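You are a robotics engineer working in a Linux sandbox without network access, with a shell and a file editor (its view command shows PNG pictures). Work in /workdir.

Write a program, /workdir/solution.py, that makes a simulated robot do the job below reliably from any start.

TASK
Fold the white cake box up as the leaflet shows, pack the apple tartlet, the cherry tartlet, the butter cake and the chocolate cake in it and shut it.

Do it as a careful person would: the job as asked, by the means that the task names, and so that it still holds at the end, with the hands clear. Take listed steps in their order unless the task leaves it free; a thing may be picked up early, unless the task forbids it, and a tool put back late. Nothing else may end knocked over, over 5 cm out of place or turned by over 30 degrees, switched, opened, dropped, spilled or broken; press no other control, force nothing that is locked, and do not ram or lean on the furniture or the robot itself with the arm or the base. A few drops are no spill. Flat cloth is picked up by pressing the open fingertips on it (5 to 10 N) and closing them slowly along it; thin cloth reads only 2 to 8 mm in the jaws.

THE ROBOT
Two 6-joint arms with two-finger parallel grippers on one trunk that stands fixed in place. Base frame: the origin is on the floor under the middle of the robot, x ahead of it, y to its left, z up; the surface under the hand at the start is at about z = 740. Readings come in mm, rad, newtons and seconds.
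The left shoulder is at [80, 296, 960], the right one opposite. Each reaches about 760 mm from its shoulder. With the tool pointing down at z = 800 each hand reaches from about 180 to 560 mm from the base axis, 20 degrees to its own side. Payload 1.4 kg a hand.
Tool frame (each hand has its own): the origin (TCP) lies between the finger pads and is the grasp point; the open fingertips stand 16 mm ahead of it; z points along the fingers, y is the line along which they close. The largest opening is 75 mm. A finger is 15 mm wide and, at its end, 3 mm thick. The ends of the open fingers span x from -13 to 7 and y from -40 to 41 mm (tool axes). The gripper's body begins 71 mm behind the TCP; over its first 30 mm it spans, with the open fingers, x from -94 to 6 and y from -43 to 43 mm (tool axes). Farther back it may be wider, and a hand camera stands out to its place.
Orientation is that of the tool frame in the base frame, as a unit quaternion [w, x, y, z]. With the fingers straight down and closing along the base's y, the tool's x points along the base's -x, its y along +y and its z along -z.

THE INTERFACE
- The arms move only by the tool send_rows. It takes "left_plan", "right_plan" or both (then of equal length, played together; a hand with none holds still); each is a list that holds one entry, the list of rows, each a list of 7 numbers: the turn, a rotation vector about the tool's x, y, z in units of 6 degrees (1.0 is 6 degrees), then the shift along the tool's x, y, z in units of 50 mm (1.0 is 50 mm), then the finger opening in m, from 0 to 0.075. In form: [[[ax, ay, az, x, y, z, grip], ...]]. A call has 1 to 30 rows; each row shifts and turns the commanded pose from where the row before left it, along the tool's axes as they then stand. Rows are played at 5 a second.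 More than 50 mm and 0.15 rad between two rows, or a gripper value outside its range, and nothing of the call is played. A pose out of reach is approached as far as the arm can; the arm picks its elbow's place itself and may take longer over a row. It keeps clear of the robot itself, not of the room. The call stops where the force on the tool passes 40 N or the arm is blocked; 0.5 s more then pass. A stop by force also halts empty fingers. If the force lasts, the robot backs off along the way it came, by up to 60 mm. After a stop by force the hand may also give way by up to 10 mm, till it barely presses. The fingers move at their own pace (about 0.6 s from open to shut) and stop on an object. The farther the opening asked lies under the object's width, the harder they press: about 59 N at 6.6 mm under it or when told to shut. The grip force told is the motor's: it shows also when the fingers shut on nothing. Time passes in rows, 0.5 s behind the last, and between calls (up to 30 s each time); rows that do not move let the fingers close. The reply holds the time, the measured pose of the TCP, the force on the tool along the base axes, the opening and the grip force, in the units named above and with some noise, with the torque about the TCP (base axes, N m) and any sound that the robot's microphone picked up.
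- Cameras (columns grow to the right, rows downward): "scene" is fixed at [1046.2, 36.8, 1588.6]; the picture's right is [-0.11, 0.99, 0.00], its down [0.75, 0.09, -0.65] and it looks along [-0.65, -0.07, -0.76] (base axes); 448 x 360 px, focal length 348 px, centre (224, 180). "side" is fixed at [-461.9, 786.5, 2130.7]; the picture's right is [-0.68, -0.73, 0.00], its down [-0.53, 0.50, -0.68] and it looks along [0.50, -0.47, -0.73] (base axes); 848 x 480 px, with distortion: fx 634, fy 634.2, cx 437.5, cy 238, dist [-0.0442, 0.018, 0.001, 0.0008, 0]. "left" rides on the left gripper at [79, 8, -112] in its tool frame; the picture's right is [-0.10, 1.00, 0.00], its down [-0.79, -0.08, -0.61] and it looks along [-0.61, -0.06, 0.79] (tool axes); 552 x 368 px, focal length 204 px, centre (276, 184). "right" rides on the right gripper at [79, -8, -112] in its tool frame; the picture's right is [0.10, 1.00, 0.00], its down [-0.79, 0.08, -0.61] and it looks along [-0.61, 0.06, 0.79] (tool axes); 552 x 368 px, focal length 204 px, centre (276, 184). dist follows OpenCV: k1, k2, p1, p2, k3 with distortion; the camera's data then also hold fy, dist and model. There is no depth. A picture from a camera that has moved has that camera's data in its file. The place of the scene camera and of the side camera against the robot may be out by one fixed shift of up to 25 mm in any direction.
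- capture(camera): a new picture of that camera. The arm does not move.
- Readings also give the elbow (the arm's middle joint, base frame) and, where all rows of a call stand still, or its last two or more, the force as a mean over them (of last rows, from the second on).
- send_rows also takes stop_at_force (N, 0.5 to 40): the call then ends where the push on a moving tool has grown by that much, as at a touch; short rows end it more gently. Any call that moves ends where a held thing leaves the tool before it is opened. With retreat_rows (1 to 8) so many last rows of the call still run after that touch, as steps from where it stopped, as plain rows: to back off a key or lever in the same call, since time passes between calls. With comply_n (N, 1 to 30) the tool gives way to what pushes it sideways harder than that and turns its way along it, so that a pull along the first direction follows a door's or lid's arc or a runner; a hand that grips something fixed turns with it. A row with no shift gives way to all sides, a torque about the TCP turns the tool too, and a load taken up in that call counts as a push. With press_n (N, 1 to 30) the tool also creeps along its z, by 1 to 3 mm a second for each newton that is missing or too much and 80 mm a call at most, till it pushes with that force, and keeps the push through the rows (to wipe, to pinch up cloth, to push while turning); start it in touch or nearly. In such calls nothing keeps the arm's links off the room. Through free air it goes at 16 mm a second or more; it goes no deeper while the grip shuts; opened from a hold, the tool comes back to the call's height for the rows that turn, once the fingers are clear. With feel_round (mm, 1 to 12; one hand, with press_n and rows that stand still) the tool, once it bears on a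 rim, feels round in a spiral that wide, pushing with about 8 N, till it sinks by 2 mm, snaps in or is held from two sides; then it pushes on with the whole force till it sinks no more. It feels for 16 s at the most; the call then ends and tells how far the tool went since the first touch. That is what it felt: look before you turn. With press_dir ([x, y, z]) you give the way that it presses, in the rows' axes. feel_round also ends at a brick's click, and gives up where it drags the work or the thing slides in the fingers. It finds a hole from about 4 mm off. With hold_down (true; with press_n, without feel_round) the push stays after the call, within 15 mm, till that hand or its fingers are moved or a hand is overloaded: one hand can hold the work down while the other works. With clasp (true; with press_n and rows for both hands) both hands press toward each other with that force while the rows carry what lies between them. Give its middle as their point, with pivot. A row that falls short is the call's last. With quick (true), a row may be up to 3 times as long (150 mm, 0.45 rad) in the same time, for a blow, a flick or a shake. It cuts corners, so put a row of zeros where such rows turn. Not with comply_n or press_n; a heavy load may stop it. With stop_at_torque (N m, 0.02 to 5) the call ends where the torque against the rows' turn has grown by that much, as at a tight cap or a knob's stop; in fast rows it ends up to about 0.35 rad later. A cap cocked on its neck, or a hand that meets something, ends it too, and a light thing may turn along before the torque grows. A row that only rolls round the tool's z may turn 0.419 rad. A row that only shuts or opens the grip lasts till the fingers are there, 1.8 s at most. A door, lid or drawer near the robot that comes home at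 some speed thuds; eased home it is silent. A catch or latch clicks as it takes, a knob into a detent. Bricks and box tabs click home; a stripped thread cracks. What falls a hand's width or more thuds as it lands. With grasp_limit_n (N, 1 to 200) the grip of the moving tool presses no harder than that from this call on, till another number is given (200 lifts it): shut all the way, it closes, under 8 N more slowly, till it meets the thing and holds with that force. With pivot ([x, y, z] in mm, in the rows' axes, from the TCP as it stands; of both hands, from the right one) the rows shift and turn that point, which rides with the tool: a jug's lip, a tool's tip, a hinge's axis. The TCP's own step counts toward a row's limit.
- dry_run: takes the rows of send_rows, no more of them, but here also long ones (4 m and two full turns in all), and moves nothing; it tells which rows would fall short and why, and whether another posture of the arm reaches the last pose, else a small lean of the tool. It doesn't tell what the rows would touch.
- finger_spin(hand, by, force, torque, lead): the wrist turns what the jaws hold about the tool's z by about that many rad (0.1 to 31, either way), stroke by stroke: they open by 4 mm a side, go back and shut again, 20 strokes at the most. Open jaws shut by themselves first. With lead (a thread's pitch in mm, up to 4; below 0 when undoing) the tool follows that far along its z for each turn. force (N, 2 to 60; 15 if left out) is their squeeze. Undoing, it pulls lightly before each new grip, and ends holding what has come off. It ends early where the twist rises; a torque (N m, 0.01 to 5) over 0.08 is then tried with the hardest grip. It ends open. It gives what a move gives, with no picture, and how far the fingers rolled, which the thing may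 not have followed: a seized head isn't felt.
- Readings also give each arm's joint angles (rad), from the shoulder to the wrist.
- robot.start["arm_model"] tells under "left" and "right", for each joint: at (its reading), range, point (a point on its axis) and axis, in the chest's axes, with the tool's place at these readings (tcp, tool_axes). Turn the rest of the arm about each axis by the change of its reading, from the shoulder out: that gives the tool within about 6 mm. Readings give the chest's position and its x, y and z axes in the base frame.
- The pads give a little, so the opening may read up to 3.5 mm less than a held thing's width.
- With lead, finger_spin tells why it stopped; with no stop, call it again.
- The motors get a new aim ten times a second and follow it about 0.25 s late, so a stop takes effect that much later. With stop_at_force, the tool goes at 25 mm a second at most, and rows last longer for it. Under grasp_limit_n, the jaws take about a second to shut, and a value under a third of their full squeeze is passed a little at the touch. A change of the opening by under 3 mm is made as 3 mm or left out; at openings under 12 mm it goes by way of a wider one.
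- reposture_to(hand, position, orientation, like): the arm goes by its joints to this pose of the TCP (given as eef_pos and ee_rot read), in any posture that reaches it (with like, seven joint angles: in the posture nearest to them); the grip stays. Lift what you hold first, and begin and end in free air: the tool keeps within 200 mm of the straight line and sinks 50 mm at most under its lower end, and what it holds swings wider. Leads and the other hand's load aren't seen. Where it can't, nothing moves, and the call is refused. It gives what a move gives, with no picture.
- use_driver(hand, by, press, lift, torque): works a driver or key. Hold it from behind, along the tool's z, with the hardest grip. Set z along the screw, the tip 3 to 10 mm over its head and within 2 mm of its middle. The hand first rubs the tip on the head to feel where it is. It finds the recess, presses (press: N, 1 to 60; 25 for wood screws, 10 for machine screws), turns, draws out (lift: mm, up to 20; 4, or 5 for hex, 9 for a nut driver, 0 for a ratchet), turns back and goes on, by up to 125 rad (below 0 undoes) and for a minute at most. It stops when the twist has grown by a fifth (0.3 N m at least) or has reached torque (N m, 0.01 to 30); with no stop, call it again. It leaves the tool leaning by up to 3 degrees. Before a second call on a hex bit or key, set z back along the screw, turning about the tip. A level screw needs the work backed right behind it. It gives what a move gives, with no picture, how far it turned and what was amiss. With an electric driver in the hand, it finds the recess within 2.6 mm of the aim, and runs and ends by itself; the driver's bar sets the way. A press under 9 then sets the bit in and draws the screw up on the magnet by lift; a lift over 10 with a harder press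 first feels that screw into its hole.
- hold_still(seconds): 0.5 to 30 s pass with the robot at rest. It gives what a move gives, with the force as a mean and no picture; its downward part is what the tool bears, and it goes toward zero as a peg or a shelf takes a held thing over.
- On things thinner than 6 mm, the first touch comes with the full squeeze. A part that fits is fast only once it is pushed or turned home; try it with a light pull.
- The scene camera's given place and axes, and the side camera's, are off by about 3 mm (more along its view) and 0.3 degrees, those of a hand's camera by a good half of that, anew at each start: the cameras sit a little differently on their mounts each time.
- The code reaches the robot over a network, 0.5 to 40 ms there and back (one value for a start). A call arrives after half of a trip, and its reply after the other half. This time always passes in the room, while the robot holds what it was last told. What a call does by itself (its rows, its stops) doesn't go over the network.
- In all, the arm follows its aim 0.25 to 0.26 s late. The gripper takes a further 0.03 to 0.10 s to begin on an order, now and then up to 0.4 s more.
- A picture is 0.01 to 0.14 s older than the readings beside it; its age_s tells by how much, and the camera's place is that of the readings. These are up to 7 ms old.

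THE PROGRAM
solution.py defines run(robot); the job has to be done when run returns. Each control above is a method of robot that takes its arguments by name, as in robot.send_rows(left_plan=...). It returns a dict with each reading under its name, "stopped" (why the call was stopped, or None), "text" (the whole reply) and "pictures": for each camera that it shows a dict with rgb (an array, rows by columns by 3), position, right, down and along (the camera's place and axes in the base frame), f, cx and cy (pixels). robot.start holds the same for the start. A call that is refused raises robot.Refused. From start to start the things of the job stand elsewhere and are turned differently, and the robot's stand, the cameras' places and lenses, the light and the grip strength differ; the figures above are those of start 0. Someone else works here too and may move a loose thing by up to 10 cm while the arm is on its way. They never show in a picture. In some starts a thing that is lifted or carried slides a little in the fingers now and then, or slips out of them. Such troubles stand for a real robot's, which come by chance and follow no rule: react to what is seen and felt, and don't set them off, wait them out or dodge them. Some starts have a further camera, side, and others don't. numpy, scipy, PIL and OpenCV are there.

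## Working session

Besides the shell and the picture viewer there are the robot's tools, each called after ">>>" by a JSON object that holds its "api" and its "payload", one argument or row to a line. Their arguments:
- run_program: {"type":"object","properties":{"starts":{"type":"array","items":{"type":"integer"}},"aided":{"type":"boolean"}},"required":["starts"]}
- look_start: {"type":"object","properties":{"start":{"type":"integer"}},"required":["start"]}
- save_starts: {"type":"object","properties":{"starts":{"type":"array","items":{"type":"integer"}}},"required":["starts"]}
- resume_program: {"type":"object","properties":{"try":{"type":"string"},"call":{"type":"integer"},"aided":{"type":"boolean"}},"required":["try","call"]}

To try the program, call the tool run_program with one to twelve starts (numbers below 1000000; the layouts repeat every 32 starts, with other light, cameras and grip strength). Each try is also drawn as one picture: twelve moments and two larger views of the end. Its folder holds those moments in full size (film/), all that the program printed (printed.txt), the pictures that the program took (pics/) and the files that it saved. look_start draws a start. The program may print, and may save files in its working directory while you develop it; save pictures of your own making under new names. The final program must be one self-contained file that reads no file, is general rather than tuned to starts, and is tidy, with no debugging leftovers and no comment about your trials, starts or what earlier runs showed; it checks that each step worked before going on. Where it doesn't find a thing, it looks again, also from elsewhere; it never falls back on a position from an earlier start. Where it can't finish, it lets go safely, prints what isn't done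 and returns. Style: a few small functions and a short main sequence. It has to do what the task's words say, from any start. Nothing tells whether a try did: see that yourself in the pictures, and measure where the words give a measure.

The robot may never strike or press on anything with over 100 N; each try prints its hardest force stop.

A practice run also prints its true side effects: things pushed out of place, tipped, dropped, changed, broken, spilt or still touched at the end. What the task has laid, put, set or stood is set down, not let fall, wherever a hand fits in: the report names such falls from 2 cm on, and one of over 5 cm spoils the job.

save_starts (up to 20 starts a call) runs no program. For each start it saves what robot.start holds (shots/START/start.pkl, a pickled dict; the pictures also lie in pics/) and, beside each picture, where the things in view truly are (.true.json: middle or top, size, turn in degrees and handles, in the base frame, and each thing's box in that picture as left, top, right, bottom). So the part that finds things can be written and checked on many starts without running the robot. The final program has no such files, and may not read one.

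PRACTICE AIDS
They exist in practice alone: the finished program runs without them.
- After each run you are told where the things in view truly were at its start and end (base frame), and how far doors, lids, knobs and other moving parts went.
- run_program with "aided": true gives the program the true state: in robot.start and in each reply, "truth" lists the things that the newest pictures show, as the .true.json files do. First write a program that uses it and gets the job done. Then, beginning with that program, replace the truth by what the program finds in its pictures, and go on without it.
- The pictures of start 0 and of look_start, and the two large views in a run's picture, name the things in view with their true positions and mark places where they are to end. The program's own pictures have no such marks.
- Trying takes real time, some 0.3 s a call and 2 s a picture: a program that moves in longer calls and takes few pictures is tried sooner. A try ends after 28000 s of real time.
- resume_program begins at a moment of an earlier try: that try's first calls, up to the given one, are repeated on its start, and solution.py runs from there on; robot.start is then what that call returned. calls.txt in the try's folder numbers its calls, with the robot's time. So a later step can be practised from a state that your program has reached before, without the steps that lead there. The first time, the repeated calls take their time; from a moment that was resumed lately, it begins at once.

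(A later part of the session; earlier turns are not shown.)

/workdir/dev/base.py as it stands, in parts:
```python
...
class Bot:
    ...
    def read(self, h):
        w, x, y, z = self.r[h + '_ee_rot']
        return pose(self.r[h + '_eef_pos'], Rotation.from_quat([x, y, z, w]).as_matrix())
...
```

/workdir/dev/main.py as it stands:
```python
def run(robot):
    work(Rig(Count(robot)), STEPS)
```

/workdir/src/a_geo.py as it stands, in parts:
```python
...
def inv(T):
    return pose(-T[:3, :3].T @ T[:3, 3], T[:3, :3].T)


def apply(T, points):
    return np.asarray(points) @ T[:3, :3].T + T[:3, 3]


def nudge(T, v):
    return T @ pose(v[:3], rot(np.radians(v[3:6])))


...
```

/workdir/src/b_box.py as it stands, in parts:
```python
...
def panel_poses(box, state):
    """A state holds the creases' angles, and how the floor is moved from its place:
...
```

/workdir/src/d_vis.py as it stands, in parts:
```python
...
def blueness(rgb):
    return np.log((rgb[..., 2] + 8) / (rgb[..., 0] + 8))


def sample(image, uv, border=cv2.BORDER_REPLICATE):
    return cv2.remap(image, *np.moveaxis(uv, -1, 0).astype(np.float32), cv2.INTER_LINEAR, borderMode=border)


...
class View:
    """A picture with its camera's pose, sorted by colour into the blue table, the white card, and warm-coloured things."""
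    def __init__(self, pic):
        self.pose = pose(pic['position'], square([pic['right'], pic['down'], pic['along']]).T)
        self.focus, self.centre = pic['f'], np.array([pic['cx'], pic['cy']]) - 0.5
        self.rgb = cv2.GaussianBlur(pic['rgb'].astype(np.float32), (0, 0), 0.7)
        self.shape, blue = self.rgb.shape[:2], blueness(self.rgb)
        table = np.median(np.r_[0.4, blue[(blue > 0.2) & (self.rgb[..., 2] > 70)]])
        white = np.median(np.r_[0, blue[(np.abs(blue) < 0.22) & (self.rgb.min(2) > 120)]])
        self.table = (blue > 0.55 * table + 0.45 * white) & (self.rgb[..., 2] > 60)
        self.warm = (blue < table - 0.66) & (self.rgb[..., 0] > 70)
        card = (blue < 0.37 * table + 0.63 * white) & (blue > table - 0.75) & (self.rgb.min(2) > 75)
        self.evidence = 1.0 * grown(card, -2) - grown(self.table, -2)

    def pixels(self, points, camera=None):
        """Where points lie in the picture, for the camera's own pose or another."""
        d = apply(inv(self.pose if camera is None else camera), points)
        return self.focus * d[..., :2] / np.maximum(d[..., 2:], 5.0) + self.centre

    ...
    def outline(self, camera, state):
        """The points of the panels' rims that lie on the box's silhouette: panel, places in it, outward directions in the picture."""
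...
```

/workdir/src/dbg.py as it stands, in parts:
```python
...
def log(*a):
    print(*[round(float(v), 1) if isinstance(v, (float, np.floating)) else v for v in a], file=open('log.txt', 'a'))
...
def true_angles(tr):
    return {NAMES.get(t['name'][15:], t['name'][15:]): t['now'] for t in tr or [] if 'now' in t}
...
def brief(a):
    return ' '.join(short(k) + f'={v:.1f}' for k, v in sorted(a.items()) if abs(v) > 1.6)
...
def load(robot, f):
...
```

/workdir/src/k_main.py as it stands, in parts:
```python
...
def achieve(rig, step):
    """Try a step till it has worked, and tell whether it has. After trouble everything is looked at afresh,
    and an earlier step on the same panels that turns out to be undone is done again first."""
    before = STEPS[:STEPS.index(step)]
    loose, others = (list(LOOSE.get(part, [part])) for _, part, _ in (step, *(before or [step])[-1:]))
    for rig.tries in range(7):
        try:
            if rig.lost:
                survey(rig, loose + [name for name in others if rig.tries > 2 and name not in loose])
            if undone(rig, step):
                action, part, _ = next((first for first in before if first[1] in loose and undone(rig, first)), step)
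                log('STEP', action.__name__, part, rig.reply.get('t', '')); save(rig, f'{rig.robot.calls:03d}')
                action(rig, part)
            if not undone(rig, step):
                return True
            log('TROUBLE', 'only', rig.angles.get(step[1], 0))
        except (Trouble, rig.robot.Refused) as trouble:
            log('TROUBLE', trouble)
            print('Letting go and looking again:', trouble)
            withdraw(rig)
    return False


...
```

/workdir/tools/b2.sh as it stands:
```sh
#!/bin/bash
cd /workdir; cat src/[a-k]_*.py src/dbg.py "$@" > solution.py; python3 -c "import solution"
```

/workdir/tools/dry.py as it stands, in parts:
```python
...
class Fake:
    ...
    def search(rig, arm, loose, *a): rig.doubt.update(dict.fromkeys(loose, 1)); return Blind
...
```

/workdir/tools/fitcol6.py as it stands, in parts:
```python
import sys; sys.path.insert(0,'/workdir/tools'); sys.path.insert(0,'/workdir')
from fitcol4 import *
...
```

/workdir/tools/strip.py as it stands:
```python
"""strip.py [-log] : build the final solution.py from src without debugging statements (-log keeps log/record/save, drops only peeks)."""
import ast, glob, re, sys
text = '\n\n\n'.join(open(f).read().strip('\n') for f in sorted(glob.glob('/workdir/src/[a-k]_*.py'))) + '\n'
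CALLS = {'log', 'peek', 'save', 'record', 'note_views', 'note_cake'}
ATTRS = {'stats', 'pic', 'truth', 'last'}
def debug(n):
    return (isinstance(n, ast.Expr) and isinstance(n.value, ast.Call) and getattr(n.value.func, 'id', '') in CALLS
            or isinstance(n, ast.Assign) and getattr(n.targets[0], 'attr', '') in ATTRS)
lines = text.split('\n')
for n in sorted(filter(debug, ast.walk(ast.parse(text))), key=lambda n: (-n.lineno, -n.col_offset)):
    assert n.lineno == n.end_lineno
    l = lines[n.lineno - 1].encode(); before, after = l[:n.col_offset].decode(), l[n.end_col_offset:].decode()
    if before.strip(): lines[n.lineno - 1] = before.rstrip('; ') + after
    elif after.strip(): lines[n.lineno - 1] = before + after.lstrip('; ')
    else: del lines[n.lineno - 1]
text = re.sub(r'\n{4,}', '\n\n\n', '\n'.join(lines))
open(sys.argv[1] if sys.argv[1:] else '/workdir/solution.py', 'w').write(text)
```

```bash
cd /workdir && grep -n -B3 -A1 "not as expected" runs/083_start2658/log.txt | cut -c1-190; echo; grep -n -B3 -A1 "not as expected" runs/083_start2251/log.txt | cut -c1-190
```

```text
11-SAVED 023 at call 23
12-plan pry up the right side ('left', 2.0) ('right', np.float64(7.1))
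13-  look27 295 301 361 [ 8.5 -6.1 -9.4  0.2 -0.7  0.4]  BELIED
14:TROUBLE the box is not as expected
15-  look34 251 266 285 [  2.2  -4.7 -10.3   0.   -0.7   0.2] rs:16~3/0 rfe:0~8/-0 rbe:-7~2/0 
--
81-SAVED 148 at call 148
82-plan fold the right front ear ('right', np.float64(3.7)) ('left', np.float64(1.0))
83-  look153 141 162 206 [-2.4 -1.7 -1.1  0.1  0.4 -0.2] rs:93~1/85 rfe:6~6/0 ls:89~1/84 BELIED
84:TROUBLE the box is not as expected
85-RESYNC left [ 0.8 -0.1  0.5 -0.4 -0.1  0.4]
--
228-SAVED 443 at call 443
229-plan bend the left wing ('left', 2.0) ('right', np.float64(2.6))
230-  look445 218 224 385 [-0.9  1.3  1.8  0.1  0.1 -0.2]  BELIED
231:TROUBLE the box is not as expected
232-  look452 189 207 346 [-0.1  1.1  0.2 -0.1 -0.1  0.1] lw:8~3/0 
--
238-SAVED 464 at call 464
239-plan bend the left wing ('left', 2.0) ('right', np.float64(2.7))
240-  look467 218 225 391 [ 0.5  0.5  0.6  0.2 -0.2  0.1]  BELIED
241:TROUBLE the box is not as expected
242-  look473 286 306 381 [-0.6  0.9  0.6  0.1 -0.1  0.2] lw:9~2/0 
--
248-SAVED 483 at call 483
249-plan bend the left wing ('left', 2.0) ('right', np.float64(2.6))
250-  look486 219 228 394 [ 1.9  1.1  1.4 -0.  -0.1  0. ]  BELIED
251:TROUBLE the box is not as expected
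252-  look493 225 236 400 [ 3.3  0.5 -0.4  0.  -0.1  0.1] rw:100~2/0 lw:9~5/0 
--
260-SAVED 505 at call 505
261-plan bend the left wing ('left', 2.0) ('right', np.float64(2.7))
262-  look508 221 228 393 [ 0.   0.  -0.5  0.1 -0.1 -0. ] rw:106~2/100 BELIED
263:TROUBLE the box is not as expected
264-  look515 263 281 424 [ 1.1  0.9  0.6 -0.  -0.2  0.2] rw:103~3/0 lw:8~3/0 

237- 441 moved off [1.6 1.2 0.3] [ 0.3 -0.2  0.5] F [-0.5 -0.  -1.9] w 34.2 0.2 oF [ 0.7  0.4 -0.6] | [353. -24. 741. -79.   0.] fro=89.4 inn=88.7 lfe=89.6 ls=89.2 rbe=88.8 rfe=89.6 rs=91.0 
238-plan bend the left wing ('left', 2.0) ('right', np.float64(7.4))
239-  look443 231 238 392 [ 1.   1.4  1.7 -0.1  0.1 -0.1]  BELIED
240:TROUBLE the box is not as expected
241-  look449 227 270 314 [-2.5 -0.1 -0.2 -0.   0.  -0.1] lw:8~3/0 
```

```bash
cd /workdir && cat > /tmp/bl.py <<'E'
import sys, pickle; sys.path.insert(0,'/workdir')
import numpy as np, cv2, solution as S
out=[]
for a in sys.argv[1:]:
    r, n = a.split('/')
    d=pickle.load(open(f'/workdir/runs/{r}/look{int(n):03d}.pkl','rb')); v=S.View(d['pic']); img=np.ascontiguousarray(d['pic']['rgb'])
    fit = v.fit(d['C'], d['S'], d['angles'], d['free'], S.NEAR); C, state = S.nudge(d['C'], fit[0]), fit[2]
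    poses = S.panel_poses(S.inv(C), state); cnt = {}
    for name, P, o in v.outline(C, state):
        uv = v.pixels(S.apply(poses[name], P), np.eye(4))
        across = uv[:, None] + o[:, None] * np.arange(-7, 6)[:, None]
        even = np.ptp(np.log(S.sample(v.rgb, across) + 8), axis=1).max(1) < 0.2
        bad = even & (S.sample(np.float32(v.table), across).min(1) > 0.5)
        if bad.any(): cnt[name] = cnt.get(name, 0) + int(bad.sum())
        for p, b in zip(uv, bad): cv2.circle(img, tuple(np.int32(p)), 2 if b else 0, (255, 0, 0) if b else (0, 255, 0), -1)
    cv2.putText(img,a[9:],(5,20),0,0.7,(255,255,0),2); out.append(img)
    print(a, cnt, S.brief(S.true_angles(d['truth'])), '| est', S.brief(state))
while len(out)%2 and len(out)>1: out.append(0*out[0])
cv2.imwrite('/workdir/view/a.png', np.vstack([np.hstack(out[i:i+2]) for i in range(0,len(out),2)])[...,::-1])
E
python3 /tmp/bl.py 083_start2658/27 083_start2658/153 083_start2658/445 083_start2251/443
```

```text
083_start2658/27 {'left side': 17, 'left back ear': 16}  | est 
083_start2658/153 {'flap': 8, 'right wing': 4} lbe=-6.7 lfe=-6.7 ls=84.1 rbe=-9.6 rs=85.0 | est lbe=-8.4 lfe=-7.3 ls=89.1 rbe=-9.5 rfe=6.0 rs=92.8
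083_start2658/445 {'back': 5, 'left side': 17} lbe=88.2 ls=89.2 lw=8.0 rbe=88.3 rfe=89.6 rs=90.5 rw=100.3 | est fro=90.0 inn=90.0 lbe=89.1 lfe=90.0 ls=90.0 lw=8.0 rbe=91.1 rfe=90.0 rs=90.0 rw=99.5 tab=2.0 top=90.0
083_start2251/443 {'back': 4, 'left side': 9} lbe=88.4 ls=89.2 lw=8.3 rbe=88.8 rfe=89.6 rs=91.0 rw=97.8 | est fro=90.0 inn=90.0 lbe=91.7 lfe=90.0 ls=90.0 lw=8.6 rbe=91.1 rfe=90.0 rs=90.0 rw=98.0 tab=2.0 top=90.0
```

View /workdir/view/a.png

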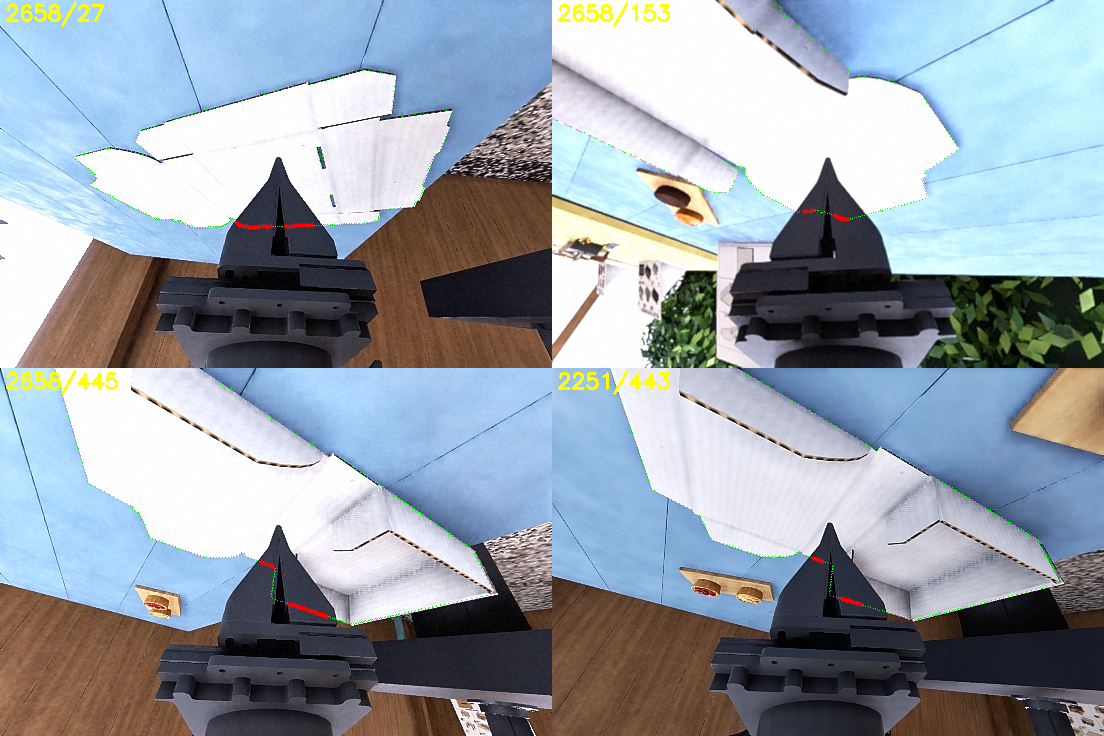

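```bash
cd /workdir && cat > /tmp/fb.py <<'E'
import os; os.environ['OMP_NUM_THREADS'] = '1'
import sys, pickle, glob; sys.path.insert(0,'/workdir')
import numpy as np, cv2, solution as S
for run in sorted(glob.glob('/workdir/runs/083_start*') + glob.glob('/workdir/runs/079_start*')):
    rows = []
    for f in sorted(glob.glob(run + '/look*.pkl'))[::4]:
        d = pickle.load(open(f, 'rb')); v = S.View(d['pic']); blue = S.blueness(v.rgb)
        sel = (blue > 0.2) & (v.rgb[..., 2] > 70)
        if sel.sum() < 500: continue
        level = np.median(v.rgb[..., 2][sel])
        hand = np.zeros(v.shape, bool); hand[262:330, 190:365] = True
        top = np.zeros(v.shape, bool); top[:150] = True
        fb = v.rgb[..., 2][hand & v.table]
        tb = v.rgb[..., 2][top & v.table]
        rows.append((level, len(fb), np.percentile(fb, 50) / level if len(fb) > 200 else np.nan, np.mean(tb < 0.36 * level), np.mean(tb < 0.42 * level)))
    r = np.array(rows)
    print(run[14:], 'level', np.percentile(r[:, 0], (0, 50, 100)).round(), 'hand px', np.percentile(r[:, 1], (50, 100)), 'ratio', np.round(np.nanmax(np.r_[0, r[:, 2]]), 2), 'lost%', (100 * np.nanmax(r[:, 3:], 0)).round(1).tolist())
E
python3 /tmp/fb.py 2>/dev/null
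```

```text
079_start2016 level [102. 127. 158.] hand px [  0. 576.] ratio 1.16 lost% [0.0, 0.1]
079_start2049 level [143. 164. 208.] hand px [  0. 657.] ratio 1.12 lost% [1.3, 2.5]
079_start2083 level [126. 164. 181.] hand px [ 189. 1240.] ratio 1.19 lost% [0.6, 2.5]
079_start2116 level [115. 123. 150.] hand px [  25. 1004.] ratio 1.2 lost% [0.0, 0.4]
079_start2149 level [100. 132. 160.] hand px [ 22. 773.] ratio 1.23 lost% [0.0, 0.3]
079_start2183 level [108. 144. 172.] hand px [ 69. 634.] ratio 1.11 lost% [0.1, 0.8]
079_start2216 level [ 89. 124. 172.] hand px [  4. 754.] ratio 1.21 lost% [0.0, 0.1]
079_start2251 level [154. 198. 220.] hand px [  5. 917.] ratio 1.11 lost% [2.3, 4.9]
079_start2284 level [118. 130. 151.] hand px [  0. 800.] ratio 1.34 lost% [0.0, 1.3]
079_start2317 level [118. 138. 159.] hand px [  18. 1108.] ratio 1.22 lost% [0.0, 0.6]
079_start2357 level [134. 167. 206.] hand px [  0. 799.] ratio 1.13 lost% [2.2, 5.5]
079_start2397 level [121. 153. 187.] hand px [  45. 1158.] ratio 1.01 lost% [0.1, 1.1]
083_start2116 level [ 94. 123. 171.] hand px [   7. 1041.] ratio 1.22 lost% [0.0, 0.1]
083_start2251 level [165. 201. 220.] hand px [126. 793.] ratio 1.13 lost% [3.5, 7.5]
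083_start2406 level [122. 160. 180.] hand px [  0. 496.] ratio 1.11 lost% [0.1, 3.7]
083_start2442 level [112. 135. 172.] hand px [   1.5 1053. ] ratio 1.29 lost% [0.0, 1.4]
083_start2478 level [101. 128. 160.] hand px [   0. 1138.] ratio 1.22 lost% [0.0, 0.1]
083_start2511 level [ 92. 120. 144.] hand px [  0. 907.] ratio 1.2 lost% [0.0, 0.0]
083_start2546 level [124. 144. 168.] hand px [ 38. 991.] ratio 1.27 lost% [0.0, 0.8]
083_start2583 level [ 94. 127. 178.] hand px [153. 956.] ratio 1.33 lost% [0.0, 2.8]
083_start2619 level [ 99. 133. 158.] hand px [ 42.5 818. ] ratio 1.09 lost% [0.0, 1.5]
083_start2654 level [111. 148. 181.] hand px [108. 838.] ratio 1.17 lost% [0.3, 2.2]
083_start2658 level [205. 241. 254.] hand px [ 116. 3017.] ratio 1.1 lost% [15.1, 22.7]
083_start2697 level [116. 141. 167.] hand px [ 41.5 592. ] ratio 1.19 lost% [0.0, 0.3]
```

```bash
cd /workdir && for s in 2251 2442; do awk '/STEP pry right wing/{p=1} /STEP pry left wing/{p=0} p' runs/083_start$s/log.txt | grep -v "SAVED\|inspect\|look\|pinched\|moved" | sed 's/fro=[^ ]* //; s/inn=[^ ]* //; s/[lr][fb]e=[^ ]* //g; s/top=[^ ]*//; s/np.float64//g' | cut -c1-200; echo; done
```

```text
STEP pry right wing 659.5
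plan move [422.  -4. -50.] [340.   0. -90.]
plan pry up the right wing ('left', 4.8) ('right', (1.0))
   felt -2.4
 315 edge off [ 4.7 -4.4  1.2] [-1.1  0.1  0.2] F [-6.4 -1.1  3.2] w 45.1 3.7 oF [-2.4  1.6 22.2] | [356.   2. 742. -90.   0.] ls=89.2 rs=91.0
 317 top off [36.5 -7.8 -3.6] [-0.9 -5.6 -2.1] F [-1.4 -3.  -1.4] w 44.5 0.0 oF [-2.1  2.8 22.7] | [359.   5. 742. -91.   0.] ls=89.2 rs=91.0
 321 pried off [ 2.8 -1.   0.7] [-0.3 -0.5 -0.1] F [ 1.1 -0.5 -0.5] w 44.5 0.0 oF [ 0.2 -2.1 -0.7] | [356.   6. 742. -92.   0.] ls=89.2 rs=91.0 rw=3.6
RESYNC right [ 0.5  0.6 -1.4  1.   0.2  0.3]
TROUBLE only 2.7
STEP pry right wing 718.3
plan pry up the right wing ('left', 8.5) ('right', (1.0))
   felt -2.2
 335 edge off [ 6.7 -6.9  1.6] [-1.1 -0.4 -0.1] F [-9.  -0.4  2.4] w 45.2 3.5 oF [-1.7  2.1 23.6] | [356.   7. 742. -92.   0.] ls=89.2 rs=91.0
 337 top off [ 43.2 -21.3 -12. ] [-3.7 -6.2 -4.3] F [-1.8 -2.2 -0.6] w 44.5 0.0 oF [-1.9  2.4 22.8] | [357.   8. 742. -93.   0.] ls=89.2 rs=91.0
 341 pried off [ 1.9  0.4 -1.4] [-0.6 -0.2  0.1] F [ 0.3 -0.6  0.1] w 44.5 0.0 oF [-0.9  0.3 -1.2] | [354.   9. 742. -94.   0.] ls=89.2 rs=91.0 rw=3.7
TROUBLE only 4.4
STEP pry right wing 758.2
plan pry up the right wing ('left', 8.5) ('right', (0.0))
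   felt -2.3
 353 edge off [ 6.3 -7.8  1.6] [-1.4 -0.5 -0.3] F [-6.9 -2.9  3.3] w 45.0 2.3 oF [-3.1  1.6 22.8] | [354.   9. 742. -94.   0.] ls=89.2 rs=91.0
 355 top off [ 36.7 -15.5  -6.5] [-2.5 -5.3 -3.9] F [-1.6 -1.5 -0.6] w 44.5 0.0 oF [-3.1  2.7 24. ] | [354.   9. 742. -94.   0.] ls=89.2 rs=91.0
 359 pried off [ 2.9 -0.3 -0.4] [-0.4 -0.2  0.1] F [-0.7  0.1 -1.1] w 44.5 0.1 oF [-0.8  0.8 -0.2] | [351.  10. 742. -95.   0.] ls=89.2 rs=91.0 rw=3.5
TROUBLE only 3.7
STEP pry right wing 801.1
plan pry up the right wing ('left', 7.5) ('right', (6.1))
   felt -2.5
 374 edge off [ 6.4 -5.8  1.3] [-1.4 -0.6 -0.3] F [-8.3 -1.3  4. ] w 45.2 3.3 oF [-2.4  2.2 19.6] | [351.  10. 742. -95.   0.] ls=89.2 rs=91.0
 376 top off [10.5 -8.7 -6.9] [-1.9 -1.2 -1. ] F [-7.2 -1.7  2.6] w 45.0 2.3 oF [-0.3  2.1 20.5] | [349. -13. 800. -95.  43.] ls=89.2 lw=3.7 rs=91.0 rw=40.0
 380 pried off [1.3 1.7 1. ] [-0.1 -0.3  0.2] F [ 0.2  1.6 -0.5] w 44.5 0.1 oF [-0.5 -2.6 -0.6] | [350.  11. 742. -96.   0.] ls=89.2 rs=91.0 rw=13.6

STEP pry right wing 707.4
plan move [415.  -2. -49.] [340.   0. -90.]
plan pry up the right wing ('left', 4.8) ('right', (6.4))
   felt 0.1
 338 edge off [ 4.7 -6.7  1.6] [-1.1 -0.7 -0. ] F [-6.5 -0.3  3.5] w 44.9 2.7 oF [-1.5 -0.1 19.7] | [344.   5. 742. -89.   0.] ls=89.2 rs=89.9
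 340 top off [33.4 -6.9 -6.6] [-1.2 -5.3 -1.6] F [-1.8 -2.9  0.1] w 44.5 0.1 oF [ 0.1  0.4 20.8] | [343.   4. 742. -89.   0.] ls=89.2 rs=89.9
 344 pried off [-0.9 -1.3 -1.9] [-0.8 -0.4  0.2] F [ 0.8  0.1 -0.3] w 44.5 0.0 oF [ 0.6 -1.3 -0.2] | [341.   5. 742. -90.   0.] ls=89.2 rs=89.9
TROUBLE only 0.2
STEP pry right wing 760.7
plan pry up the right wing ('left', 4.8) ('right', (6.2))
   felt 0.1
 358 edge off [ 6.  -6.4  1.6] [-1.1 -1.  -0. ] F [-7.7 -0.7  3.5] w 45.2 3.5 oF [-2.5  1.  20.4] | [341.   5. 742. -89.   0.] ls=89.2 rs=89.9
 360 top off [ 41.1 -10.5  -9.7] [-1.8 -6.6 -2.2] F [-2.6 -4.  -1.2] w 44.5 0.0 oF [-0.7  1.6 21.6] | [340.   4. 742. -89.   0.] ls=89.2 rs=89.9
 364 pried off [ 1.1 -2.  -1. ] [-0.3 -0.5  0.1] F [-0.1 -0.6 -0.3] w 44.5 0.1 oF [-0.6 -0.  -0.3] | [338.   6. 742. -90.   0.] ls=89.2 rs=89.9
TROUBLE only 1.0
STEP pry right wing 800.4
plan pry up the right wing ('left', 4.8) ('right', (0.0))
   felt -0.4
 378 edge off [ 4.9 -4.2  1.6] [-0.6 -0.7 -0. ] F [-6.8 -0.6  3.9] w 44.9 2.7 oF [-2.5  0.4 24.6] | [338.   6. 742. -90.   0.] ls=89.2 rs=89.9
 380 top off [31.  -6.2 -6.1] [-0.8 -5.  -1.6] F [-1.1 -3.6 -1. ] w 44.5 0.3 oF [-0.2  0.2 24.8] | [338.   6. 742. -90.   0.] ls=89.2 rs=89.9
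 384 pried off [ 0.2 -2.1 -2.7] [-0.6 -0.4  0.2] F [ 0.1 -0.1  0.2] w 44.5 0.1 oF [-0.6  1.9  0.1] | [336.   7. 742. -91.   0.] ls=89.2 rs=89.9 rw=4.2
RESYNC right [ 0.9  0.3  0.8 -0.9  0.2  0.7]
TROUBLE only 3.7
STEP pry right wing 847.2
plan pry up the right wing ('left', 4.8) ('right', (0.0))
   felt -0.1
 401 edge off [ 5.4 -4.9  1.2] [-0.8 -0.6 -0.1] F [-9.6 -2.7  2.7] w 45.2 3.5 oF [-0.   0.9 22. ] | [336.   7. 742. -91.   0.] ls=89.2 rs=89.9
 403 top off [17.9 -5.7 -8.5] [-0.9 -2.2 -0.5] F [-5.5 -5.   0.5] w 44.9 1.6 oF [-0.4 -0.3 25.1] | [334. -22. 804. -90.  46.] ls=89.2 lw=3.7 rs=89.9 rw=42.3
 407 pried off [-1.4 -2.5  0.1] [-0.6 -0.3  0.3] F [-0.4  1.4 -0.7] w 44.5 0.2 oF [-0.4  2.3 -0.6] | [334.   7. 742. -92.   0.] ls=89.2 rs=89.9 rw=9.4
```

```bash
cd /workdir && cat > /tmp/pw.py <<'E'
import glob, re, sys
for run in sys.argv[1:]:
    for d in sorted(glob.glob(f'/workdir/runs/{run}_start*')):
        T = open(d + '/log.txt').read()
        for part in re.split(r'^STEP ', T, flags=re.M):
            if part.startswith('pry right wing') and ' edge ' in part:
                plan = re.search(r'plan pry up the right wing (.*)', part)[1].replace('np.float64', '').replace("'", '').replace('(', '').replace(')', '').replace(',', '')
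                e = re.search(r'edge off (\[.*?\]) .*? F (\[.*?\]) w \S+ (\S+) .*?\| (\[.*?\])', part); t = re.search(r'top off (\[.*?\]) .*?\| (\[.*?\])', part)
                tilt = float(t[2].strip('[]').split()[-1]) if t else -1
                rw = re.findall(r'pried .*?rw=(\S+)', part)
                print(d[14:].replace('_start', '/'), plan, re.search(r'felt (\S+)', part)[1], e[1], e[3], e[4].replace('742.', '').replace('741.', '').replace('   0.]', ']'), 'tilt', tilt, rw[0] if rw else 0)
E
python3 /tmp/pw.py 073 079 083 | tr -s ' '
```

```text
073/1257 left 4.8 right 1.0 -1.1 [ 3.4 -4. 1.4] 2.8 [341. -5. -90.] tilt 39.0 7.6
073/1602 left 4.8 right 6.1 -2.2 [ 3.8 -3.3 1.6] 3.3 [361. -3. -80.] tilt 0.0 5.6
073/1602 left 4.8 right 6.1 -2.1 [ 4.9 -3.6 2.1] 4.1 [360. -2. -81.] tilt 46.0 9.2
073/1648 left 4.8 right 0.0 -0.6 [ 3.6 -5.6 1.7] 2.6 [350. -3. -89.] tilt 40.0 8.3
073/1681 left 4.8 right 0.0 -1.0 [ 2.7 -5.6 0.9] 2.8 [341. -3. -89.] tilt 40.0 8.3
073/1715 left 4.8 right 0.0 -0.4 [ 5.1 -3.1 1.5] 3.1 [342. -5. -91.] tilt 40.0 7.9
073/1782 left 3.8 right 5.9 1.5 [ 2.9 -4.1 1.3] 2.9 [330. -7. -91.] tilt 49.0 9.4
073/1816 left 4.8 right 0.0 -1.7 [ 4.1 -6.6 0.9] 3.1 [344. 3. -88.] tilt 0.0 3.1
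073/1816 left 4.8 right 0.0 -1.5 [ 5.1 -6. 1.7] 3.5 [343. 3. -88.] tilt 0.0 3.9
073/1816 left 4.8 right 0.0 -1.3 [ 4.3 -6.2 1.4] 3.1 [343. 3. -88.] tilt 39.0 8.1
073/1849 left 4.8 right 1.0 -1.5 [ 3.9 -1.3 1.5] 2.7 [345. 1. -90.] tilt 45.0 8.6
073/1882 left 4.8 right 0.0 -0.5 [ 3.2 -4. 0.9] 3.1 [338. -1. -91.] tilt 40.0 8.6
073/1916 left 4.8 right 1.0 -2.6 [ 2.9 -3.3 0.8] 2.7 [330. 2. -88.] tilt 42.0 8.1
073/1951 left 4.8 right 0.0 0.8 [ 4.3 -1.9 1.9] 2.9 [352. 0. -90.] tilt 42.0 8.6
079/2016 left 5.8 right 3.8 -0.7 [ 3.2 -2.7 0.4] 2.6 [352. 47. -81.] tilt 45.0 9.1
079/2049 left 4.8 right 0.0 -1.5 [ 4.9 -4.6 1.4] 3.1 [334. 0. -90.] tilt 0.0 5.4
079/2049 left 4.8 right 0.0 -2.1 [ 5. -4.1 1.9] 4.5 [332. 1. -91.] tilt 46.0 9.1
079/2083 left 4.8 right 0.0 0.1 [ 5. -3.1 1.5] 3.2 [344. -6. -90.] tilt 44.0 9.1
079/2149 left 3.8 right 6.9 -2.5 [ 5.7 -4.3 1.4] 3.1 [350. 0. -91.] tilt 42.0 10.9
079/2183 left 4.8 right 1.0 -2.0 [ 3.2 -4.5 1.2] 3.0 [336. -4. -90.] tilt 40.0 8.0
079/2216 left 4.8 right 2.4 -0.5 [ 4.9 -3.2 1.6] 2.7 [342. -4. -90.] tilt 40.0 8.1
079/2251 left 4.8 right 6.1 -1.7 [ 5.5 -3. 2. ] 3.9 [364. 0. -89.] tilt 0.0 5.9
079/2251 left 4.8 right 6.0 -1.9 [ 4.5 -4.4 1.4] 3.2 [364. 3. -91.] tilt 42.0 9.5
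079/2284 left 4.8 right 1.0 -1.0 [ 4.1 -0.5 1.4] 2.8 [346. -5. -92.] tilt 46.0 8.7
079/2317 left 4.8 right 0.0 -0.3 [ 2.9 -3.8 1.1] 3.0 [346. -4. -90.] tilt 41.0 8.3
079/2357 left 4.8 right 0.0 -1.5 [ 4.1 -7.6 0.6] 3.0 [337. -3. -89.] tilt 0.0 0
079/2357 left 4.8 right 0.0 -1.6 [ 4.6 -4.8 0.8] 3.2 [337. -3. -89.] tilt 40.0 8.5
079/2397 left 4.8 right 0.0 -2.6 [ 3.9 -2.7 0.8] 3.0 [337. 10. -89.] tilt 45.0 9.2
083/2116 left 4.8 right 1.0 -2.3 [ 3.2 -0.4 0.2] 2.9 [324. -2. -91.] tilt 46.0 9.0
083/2251 left 4.8 right 1.0 -2.4 [ 4.7 -4.4 1.2] 3.7 [356. 2. -90.] tilt 0.0 3.6
083/2251 left 8.5 right 1.0 -2.2 [ 6.7 -6.9 1.6] 3.5 [356. 7. -92.] tilt 0.0 3.7
083/2251 left 8.5 right 0.0 -2.3 [ 6.3 -7.8 1.6] 2.3 [354. 9. -94.] tilt 0.0 3.5
083/2251 left 7.5 right 6.1 -2.5 [ 6.4 -5.8 1.3] 3.3 [351. 10. -95.] tilt 43.0 13.6
083/2406 left 4.8 right 3.1 -1.0 [ 4.4 -3.9 1.4] 3.6 [339. -1. -91.] tilt 41.0 7.9
083/2442 left 4.8 right 6.4 0.1 [ 4.7 -6.7 1.6] 2.7 [344. 5. -89.] tilt 0.0 0
083/2442 left 4.8 right 6.2 0.1 [ 6. -6.4 1.6] 3.5 [341. 5. -89.] tilt 0.0 0
083/2442 left 4.8 right 0.0 -0.4 [ 4.9 -4.2 1.6] 2.7 [338. 6. -90.] tilt 0.0 4.2
083/2442 left 4.8 right 0.0 -0.1 [ 5.4 -4.9 1.2] 3.5 [336. 7. -91.] tilt 46.0 9.4
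083/2478 left 3.8 right 5.1 -1.9 [ 3. -3.8 1. ] 2.4 [341. 35. -87.] tilt 45.0 8.9
083/2511 left 9.5 right 6.2 -2.3 [ 4.5 -5.7 1.1] 3.1 [335. 45. -90.] tilt 41.0 8.5
083/2546 left 4.8 right 7.2 -1.6 [ 3.5 -4.3 0.8] 3.4 [308. 34. -79.] tilt 0.0 5.5
083/2546 left 4.8 right 7.0 -2.2 [ 5.7 -2.5 1.6] 4.1 [306. 33. -80.] tilt 46.0 9.6
083/2583 left 4.8 right 2.9 -0.3 [ 4.5 -3.7 1.7] 2.4 [340. -5. -91.] tilt 39.0 8.2
083/2619 left 7.5 right 2.6 0.1 [ 3.8 -7.8 0. ] 2.5 [326. 4. -89.] tilt 38.0 7.8
083/2654 left 4.8 right 6.9 -1.7 [ 5.2 -4.9 1.7] 2.8 [349. 40. -81.] tilt 0.0 2.2
083/2654 left 4.8 right 6.9 -1.6 [ 6.3 -5.1 1.8] 4.1 [349. 41. -81.] tilt 40.0 8.1
083/2658 left 3.8 right 3.7 -1.7 [ 4.1 -5.5 1. ] 2.9 [339. -4. -81.] tilt 45.0 8.9
083/2697 left 4.8 right 1.0 -0.8 [ 3.4 -3.7 1.4] 3.0 [337. -5. -90.] tilt 45.0 8.9
```

```bash
cd /workdir && f() { sed 's/fro=[^ ]* //; s/inn=[^ ]* //; s/top=[^ ]*//; s/np.float64//g' | cut -c1-210; }; grep -B9 -A6 "an arm was stopped" runs/083_start2442/log.txt | sed 's/[lr][fb]e=[^ ]* //g' | f; echo; grep -B9 -A5 "missed the" runs/083_start2511/log.txt | f; echo;  grep -B5 -A5 "missed the" runs/083_start2697/log.txt | f
```

```text
plan pack right [ 317. -243.  766.] [35. 31. 21.] lean 20.0
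RESYNC left [ 0.2 -0.1  0.7 -1.  -0.3  0.2]
  cake off [-1.5  4.5  0. ]
  cake off [ 1.5 -1.5  0. ]
  felt top -2.8
 598 round off [1.4 1.1 0.3] [-0.1 -0.3  0.2] F [0.6 0.2 0.8] w 74.9 0.1 oF [-0.9  1.1 -0.6] | [407.   1. 741. -39.   0.] ls=89.2 rs=90.2 
 600 gripped off [ 0.8  0.5 -1.1] [-0.3 -0.2  0.4] F [-0.3  0.   0.2] w 45.6 1.8 oF [-0.1 -0.6 -0.3] | [407.   1. 741. -39.   0.] ls=89.2 rs=90.2 
 602 lifted off [ 1.2  0.2 -0.8] [-0.3 -0.2  0.2] F [ 0.3  0.5 -1.9] w 45.6 1.6 oF [-0.1 -0.7  0.1] | [407.   1. 741. -39.   0.] ls=89.2 lw=92.2 rs=90.2 
STOP stopped in row 9 (right hand): the held thing left the tool; the commanded pose is now the measured one
TROUBLE an arm was stopped
  look609 148 176 316 [-1.2 -0.6  0.5 -0.   0.2 -0.2]  
  look611 166 171 209 [ 0.2 -1.5 -1.6  0.2 -0.2  0.2] fla:67~1/60 
  look616 203 239 354 [ 1.7  0.  -0.2 -0.1  0.1 -0.1] bac:47~1/41 fla:67~1/60 
  look618 107 151 291 [-1.3  1.3 -0.4 -0.1 -0.2 -0.2] bac:48~1/41 fla:67~1/60 
survey [401.   -1.5 -39.8] [407.   1. 741. -39.   0.] low 3 tall 4
STEP pack cakes 1352.6

 123 set off [ 0.5 -2.  -0. ] [-0.4 -0.3  0. ] F [ 2.  -0.7 -1.3] w 44.6 0.0 oF [-0.2  0.1 -0.9] | [372.  81. 742. -96.   0.] lbe=-6.7 lfe=-6.7 ls=84.1 rbe=-13.1 rfe=-13.1 rs=86.5
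  inspect right 23.9
  look126 127 133 177 [-0.5  1.   2.6  0.1  0.1  0. ] ls:89~1/84 lfe:-7~1/-7 lbe:-7~1/-7 
STEP tuck right front ear 294.6
SAVED 126 at call 126
plan fold the right front ear ('right', (6.2)) ('left', (0.0))
  look131 151 175 264 [-3.2 -0.  -0.3 -0.   0.2 -0.2] ls:89~1/84 
  look135 88 98 151 [ 0.2 -0.3 -1.1  0.   0.  -0.1] ls:89~1/84 
 138 pinched off [8.5 4.  2.1] [ 0.4 -1.2 -0.9] F [3.3 0.8 2.1] w 0.0 40.3 oF [-0.2  0.5 14.1] | [372.  81. 742. -96.   0.] lbe=-6.7 ls=84.1 rbe=-13.1 rs=127.9
TROUBLE missed the right front ear
  look148 317 326 357 [-2.2 -2.1 -2.2 -0.1  0.3 -0.2] ls:89~1/84 rfe:-5~2/-4 
  look150 142 148 255 [-1.7 -0.9 -0.5 -0.1  0.5  0. ] ls:90~1/84 
  look155 202 238 311 [-3.1  0.3  0.9 -0.1  0.6 -0.4] rfe:-6~1/-4 
  look157 238 241 250 [ 0.8 -0.1 -0.7  0.1 -0.2  0.2]  
survey [380.1  88.2 -96.8] [374.  83. 742. -97.   0.] low 2 tall 4

SAVED 239 at call 239
plan fold the left front ear ('left', (6.2)) ('right', (1.8))
  look243 166 167 216 [-2.4  1.6 -0.7 -0.4 -0.2  0.2] rs:88~2/83 ls:91~1/86 
  look247 132 151 223 [ 2.3 -0.2 -0.2  0.1  0.2  0.1] rs:89~1/83 ls:91~1/86 lfe:2~1/-14 
 250 pinched off [-0.2 -0.4  1. ] [-0.4 -0.   0.3] F [-1.1 -0.8  0.7] w 0.0 44.6 oF [ 1.5 -1.4 15.1] | [ 409.  -16.  742. -100.    0.] lfe=-14.5 ls=86.4 rbe=88.7 rs=83.1
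TROUBLE missed the left front ear
  look259 277 284 317 [ 0.8  0.8  2.9 -0.  -0.2 -0.1] ls:91~1/86 lfe:-15~1/-14 
  look261 234 235 248 [-1.9 -1.  -1.2 -0.   0.5 -0.1]  
  look266 212 238 299 [-0.3  1.4  2.5  0.1  0.3 -0.2] lfe:-15~4/-14 
RESYNC left [-0.   0.8 -1.   1.  -0.1  0.2]
  look269 175 177 234 [ 3.  -0.2  0.2  0.1 -0.4  0.1] lfe:-15~4/-14 
```

```bash
cd /workdir && cat > /tmp/e.py <<'E'
import sys; sys.path.insert(0,'/workdir/tools'); from ed import *
sub('d_vis', """        table = np.median(np.r_[0.4, blue[(blue > 0.2) & (self.rgb[..., 2] > 70)]])
""", """        bluish = (blue > 0.2) & (self.rgb[..., 2] > 70)
        table, light = np.median(np.r_[0.4, blue[bluish]]), np.median(np.r_[120, self.rgb[bluish, 2]])
""")
sub('d_vis', "& (self.rgb[..., 2] > 60)\n        self.warm", "& (self.rgb[..., 2] > max(60, 0.37 * light))\n        self.warm")
sub('k_main', "for rig.tries in range(7):", "for rig.tries in range(9):")
E
python3 /tmp/e.py && tools/b2.sh dev/main.py && grep -l BELIED runs/08[3]_start*/log.txt runs/079_start*/log.txt | while read f; do r=$(basename $(dirname $f)); grep BELIED $f | sed "s/^ *look\([0-9]*\).*/$r\/\1/"; done | xargs python3 /tmp/bl.py | cut -c1-120
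cat > /tmp/tm.py <<'E'
import sys, pickle; sys.path.insert(0,'/workdir')
import numpy as np, cv2, solution as S, glob
d = pickle.load(open(sorted(glob.glob('/workdir/runs/083_start2658/views*.pkl'))[0], 'rb'))
ims = []
for pic, P in d['views'][:1] + d['views'][3:6]:
    v = S.View(pic); img = pic['rgb'].copy(); old = (S.blueness(v.rgb) > 0.2) & (v.rgb[..., 2] > 60)
    img[old & ~v.table] = 255, 0, 0; ims.append(img)
cv2.imwrite('/workdir/view/a.png', np.vstack([np.hstack(ims[:2]), np.hstack(ims[2:])])[..., ::-1])
E
python3 /tmp/tm.py
```

```text
083_start2251/443 {} lbe=88.4 ls=89.2 lw=8.3 rbe=88.8 rfe=89.6 rs=91.0 rw=97.8 | est fro=90.0 inn=90.0 lbe=91.7 lfe=90.0
083_start2251/465 {} lbe=88.4 ls=89.2 lw=8.3 rbe=88.8 rfe=89.6 rs=91.0 rw=97.8 | est fro=90.0 inn=90.0 lbe=91.9 lfe=90.0
083_start2251/507 {} lbe=88.4 ls=90.3 lw=56.8 rbe=88.8 rfe=89.6 rs=90.9 rw=97.8 | est fro=90.0 inn=90.0 lbe=91.9 lfe=90.
083_start2658/27 {}  | est 
083_start2658/153 {} lbe=-6.7 lfe=-6.7 ls=84.1 rbe=-9.6 rs=85.0 | est lbe=-8.4 lfe=-7.3 ls=89.1 rbe=-9.5 rfe=6.0 rs=92.8
083_start2658/445 {} lbe=88.2 ls=89.2 lw=8.0 rbe=88.3 rfe=89.6 rs=90.5 rw=100.3 | est fro=90.0 inn=90.0 lbe=89.1 lfe=90.
083_start2658/467 {} lbe=88.2 ls=89.2 lw=8.0 rbe=88.3 rfe=89.6 rs=90.5 rw=100.3 | est fro=90.0 inn=90.0 lbe=89.2 lfe=90.
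083_start2658/486 {} lbe=88.2 ls=89.2 lw=8.0 rbe=88.3 rfe=89.6 rs=90.5 rw=100.3 | est fro=90.0 inn=90.0 lbe=89.2 lfe=90.
083_start2658/508 {} lbe=88.2 ls=89.2 lw=8.0 rbe=88.3 rfe=89.6 rs=90.5 rw=100.3 | est fro=90.0 inn=90.0 lbe=89.2 lfe=90.
083_start2658/533 {} lbe=88.2 ls=89.2 lw=8.0 rbe=88.3 rfe=89.6 rs=90.5 rw=100.3 | est fro=90.0 inn=90.0 lbe=89.2 lfe=90.
079_start2183/651 {'flap': 12} bac=87.1 fla=92.6 fro=89.4 inn=90.6 lbe=89.4 lfe=89.6 lid=82.6 rbe=89.4 rfe=89.6 top=88.5
```

View /workdir/view/a.png

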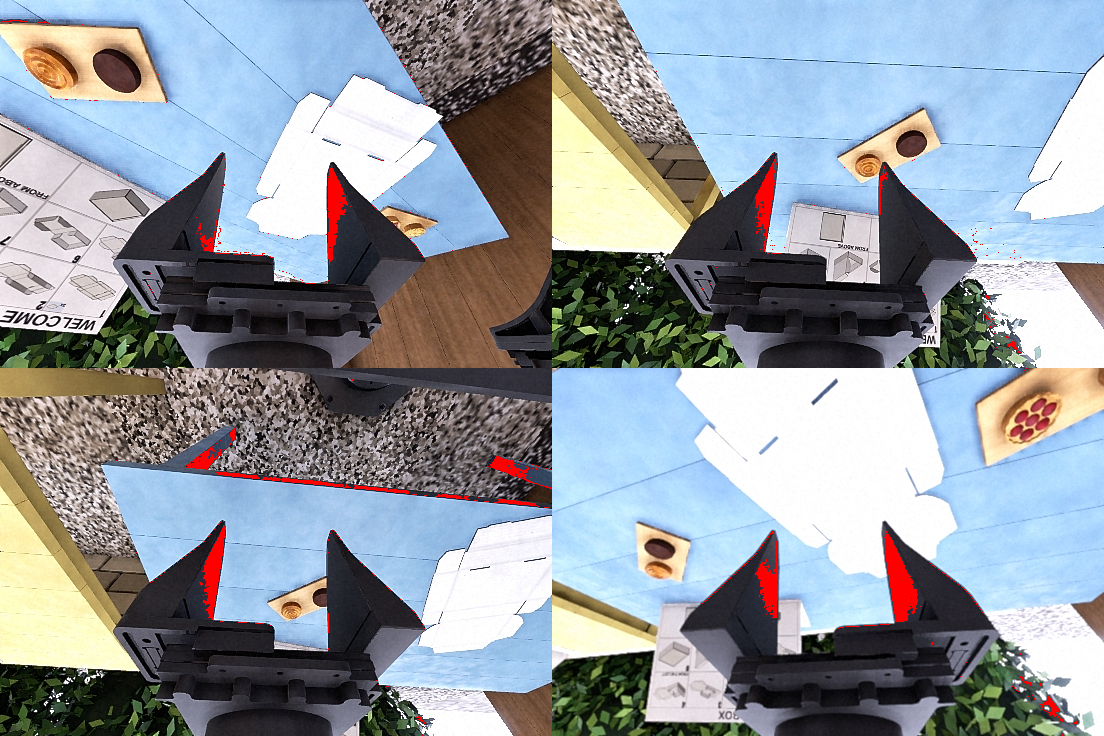

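```bash
cd /workdir && python3 tools/strip.py && python3 -c "import solution" && cp -r src dev/src_ctx21b && grep -n "#" solution.py | cut -c1-170; python3 - <<'E'
import ast, builtins, re
src = open('/workdir/solution.py').read(); t = ast.parse(src)
names = {n.id for n in ast.walk(t) if isinstance(n, ast.Name) and isinstance(n.ctx, ast.Load)}
defined = {n.id for n in ast.walk(t) if isinstance(n, ast.Name) and isinstance(n.ctx, ast.Store)} | {n.name for n in ast.walk(t) if isinstance(n, (ast.FunctionDef, ast.ClassDef))} | {a.arg for n in ast.walk(t) if isinstance(n, ast.arguments) for a in n.args + n.kwonlyargs + [x for x in (n.vararg, n.kwarg) if x]} | {(a.asname or a.name) for n in ast.walk(t) if isinstance(n, (ast.Import, ast.ImportFrom)) for a in n.names} | {n.name for n in ast.walk(t) if isinstance(n, ast.ExceptHandler)}
print('undefined', names - defined - set(dir(builtins)))
attrs = {n.attr for n in ast.walk(t) if isinstance(n, ast.Attribute) and isinstance(n.ctx, ast.Load)}
print('unused', defined - names - attrs)
print('attrs never read', {n.attr for n in ast.walk(t) if isinstance(n, ast.Attribute) and isinstance(n.ctx, ast.Store)} - attrs)
for f in ast.walk(t):
    if isinstance(f, ast.FunctionDef):
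        st = {n.id for n in ast.walk(f) if isinstance(n, ast.Name) and isinstance(n.ctx, ast.Store)} | {a.arg for a in f.args.args}
        ld = {n.id for n in ast.walk(f) if isinstance(n, ast.Name) and isinstance(n.ctx, ast.Load)}
        if st - ld - {'_', 'self'}: print(f.name, st - ld - {'_', 'self'})
print(sorted(((f.end_lineno - f.lineno + 1, f.name) for f in ast.walk(t) if isinstance(f, ast.FunctionDef)), reverse=True)[:6])
E
tail -62 solution.py
```

```text
19:# Lengths are in mm, angles in degrees (joints: rad), forces in N. Poses are 4 x 4 matrices;
20:# the arm's kinematics and the distances also take stacks of them.
142:# The blank in its own frame: origin under the middle of the floor, x to the right side, y to the lid.
231:# The links' balls: how far along the link from its joint, how far out from it, radius.
242:    # The unknown errors: joint offsets, sag per N m, play of the wrist, gain of two joints, base pose,
243:    # camera mount, and what is left over at a single picture.
585:LIGHT, FULL = 3, 200  # Limits of the grip.
952:KEEPS = 0.59  # The part of its greatest bend that a crease keeps.
1029:    # The rest of the push is welcome, but the robot may not allow it.
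1067:        # In shade an ear may not show, so the other end of its range is tried next.
1211:# For sides and wings: the points of the edge to take, where to hold for prying and for bending, and places that suit.
1294:        # At the end a side's ears come up against the flat walls. That takes more force, but too much would bend them outward.
1300:            # A fingertip that has slid toward the crease has too little leverage, and is drawn back out.
1594:        if arm.width < 48:  # Any wider, the fingers barely touch.
1634:CUP, POKE = 50, 27  # How far from their creases the lid and the flap are pushed.
1635:CAUGHT = 85.5  # With the lid's edge below this height, the flap reaches behind the front wall.
1730:            # The fingers may come to lie on the front wall and keep the lid from sinking further.
1775:# The steps in the leaflet's order: what to do, to which part, and how far that part has got when it is done.
undefined set()
unused {None, '_', 'run', '__init__'}
attrs never read {'force'}
bricks {'point'}
pack {'berth'}
[(39, 'feed_in'), (34, 'bend'), (31, 'play'), (29, 'fit'), (25, 'fold_flap'), (24, 'match')]
    survey(rig, LID[:3])


RAISED, UPRIGHT = 5.5, 76
# The steps in the leaflet's order: what to do, to which part, and how far that part has got when it is done.
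STEPS = [*((pry, side, RAISED) for side in SIDES), *((bend, side, UPRIGHT) for side in SIDES),
         *((tuck, f'{hand} {end} ear', UPRIGHT) for hand in SIGN for end in ('front', 'back')),
         (tip_forward, 'front', 12), (close_front, 'tabs', 2),
         *((pry, wing, RAISED) for wing in WINGS), *((bend, wing, UPRIGHT) for wing in WINGS),
         (fold_flap, 'flap', 20), (pack, 'cakes', 4), (shut, 'lid', 172)]
LOOSE = {**{side: [side, *ears] for side, ears in CHILDREN.items()}, 'tabs': CHAIN, 'flap': LID[:3], 'cakes': (), 'lid': LID[:3]}


def withdraw(rig):
    """Let go of everything without harm; a cake goes back where it came from. A hand that the other one hinders gets a second turn."""
    turns = sorted(rig.arms, key=lambda arm: arm is rig.holder)
    for arm in turns:
        try:
            if len(arm.load):
                carry(rig, arm, pose(54 * Z) @ arm.source)
                set_down(rig, arm, arm.source)
            elif arm.true()[2, 3] < TABLE + 170:
                shut_on_nothing = arm.width < 1
                release(rig, arm, min(75, arm.width + 24))
                rig.move(arm, [arm.true(arm.aim)] * 3, arm.grip if shut_on_nothing else 75)
        except Trouble:
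            turns += [arm] * (len(turns) < 3)
    rig.holder, rig.lost, rig.angles = None, True, {name: a for name, a in rig.angles.items() if name not in MOVES}


def undone(rig, step):
    _, part, enough = step
    return rig.angles.get(part, 0) + rig.angles.get('back', 0) * (part == 'lid') < enough


def achieve(rig, step):
    """Try a step till it has worked, and tell whether it has. After trouble everything is looked at afresh,
    and an earlier step on the same panels that turns out to be undone is done again first."""
    before = STEPS[:STEPS.index(step)]
    loose, others = (list(LOOSE.get(part, [part])) for _, part, _ in (step, *(before or [step])[-1:]))
    for rig.tries in range(9):
        try:
            if rig.lost:
                survey(rig, loose + [name for name in others if rig.tries > 2 and name not in loose])
            if undone(rig, step):
                action, part, _ = next((first for first in before if first[1] in loose and undone(rig, first)), step)
                action(rig, part)
            if not undone(rig, step):
                return True
        except (Trouble, rig.robot.Refused) as trouble:
            print('Letting go and looking again:', trouble)
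            withdraw(rig)
    return False


def run(robot):
    rig = Rig(robot)
    left = list(itertools.dropwhile(lambda step: achieve(rig, step), STEPS))
    with contextlib.suppress(Trouble, robot.Refused):
        rig.clear()
    for action, part, _ in left:
        print(f"Not done: {action.__name__.replace('_', ' ')} ({part})")
```

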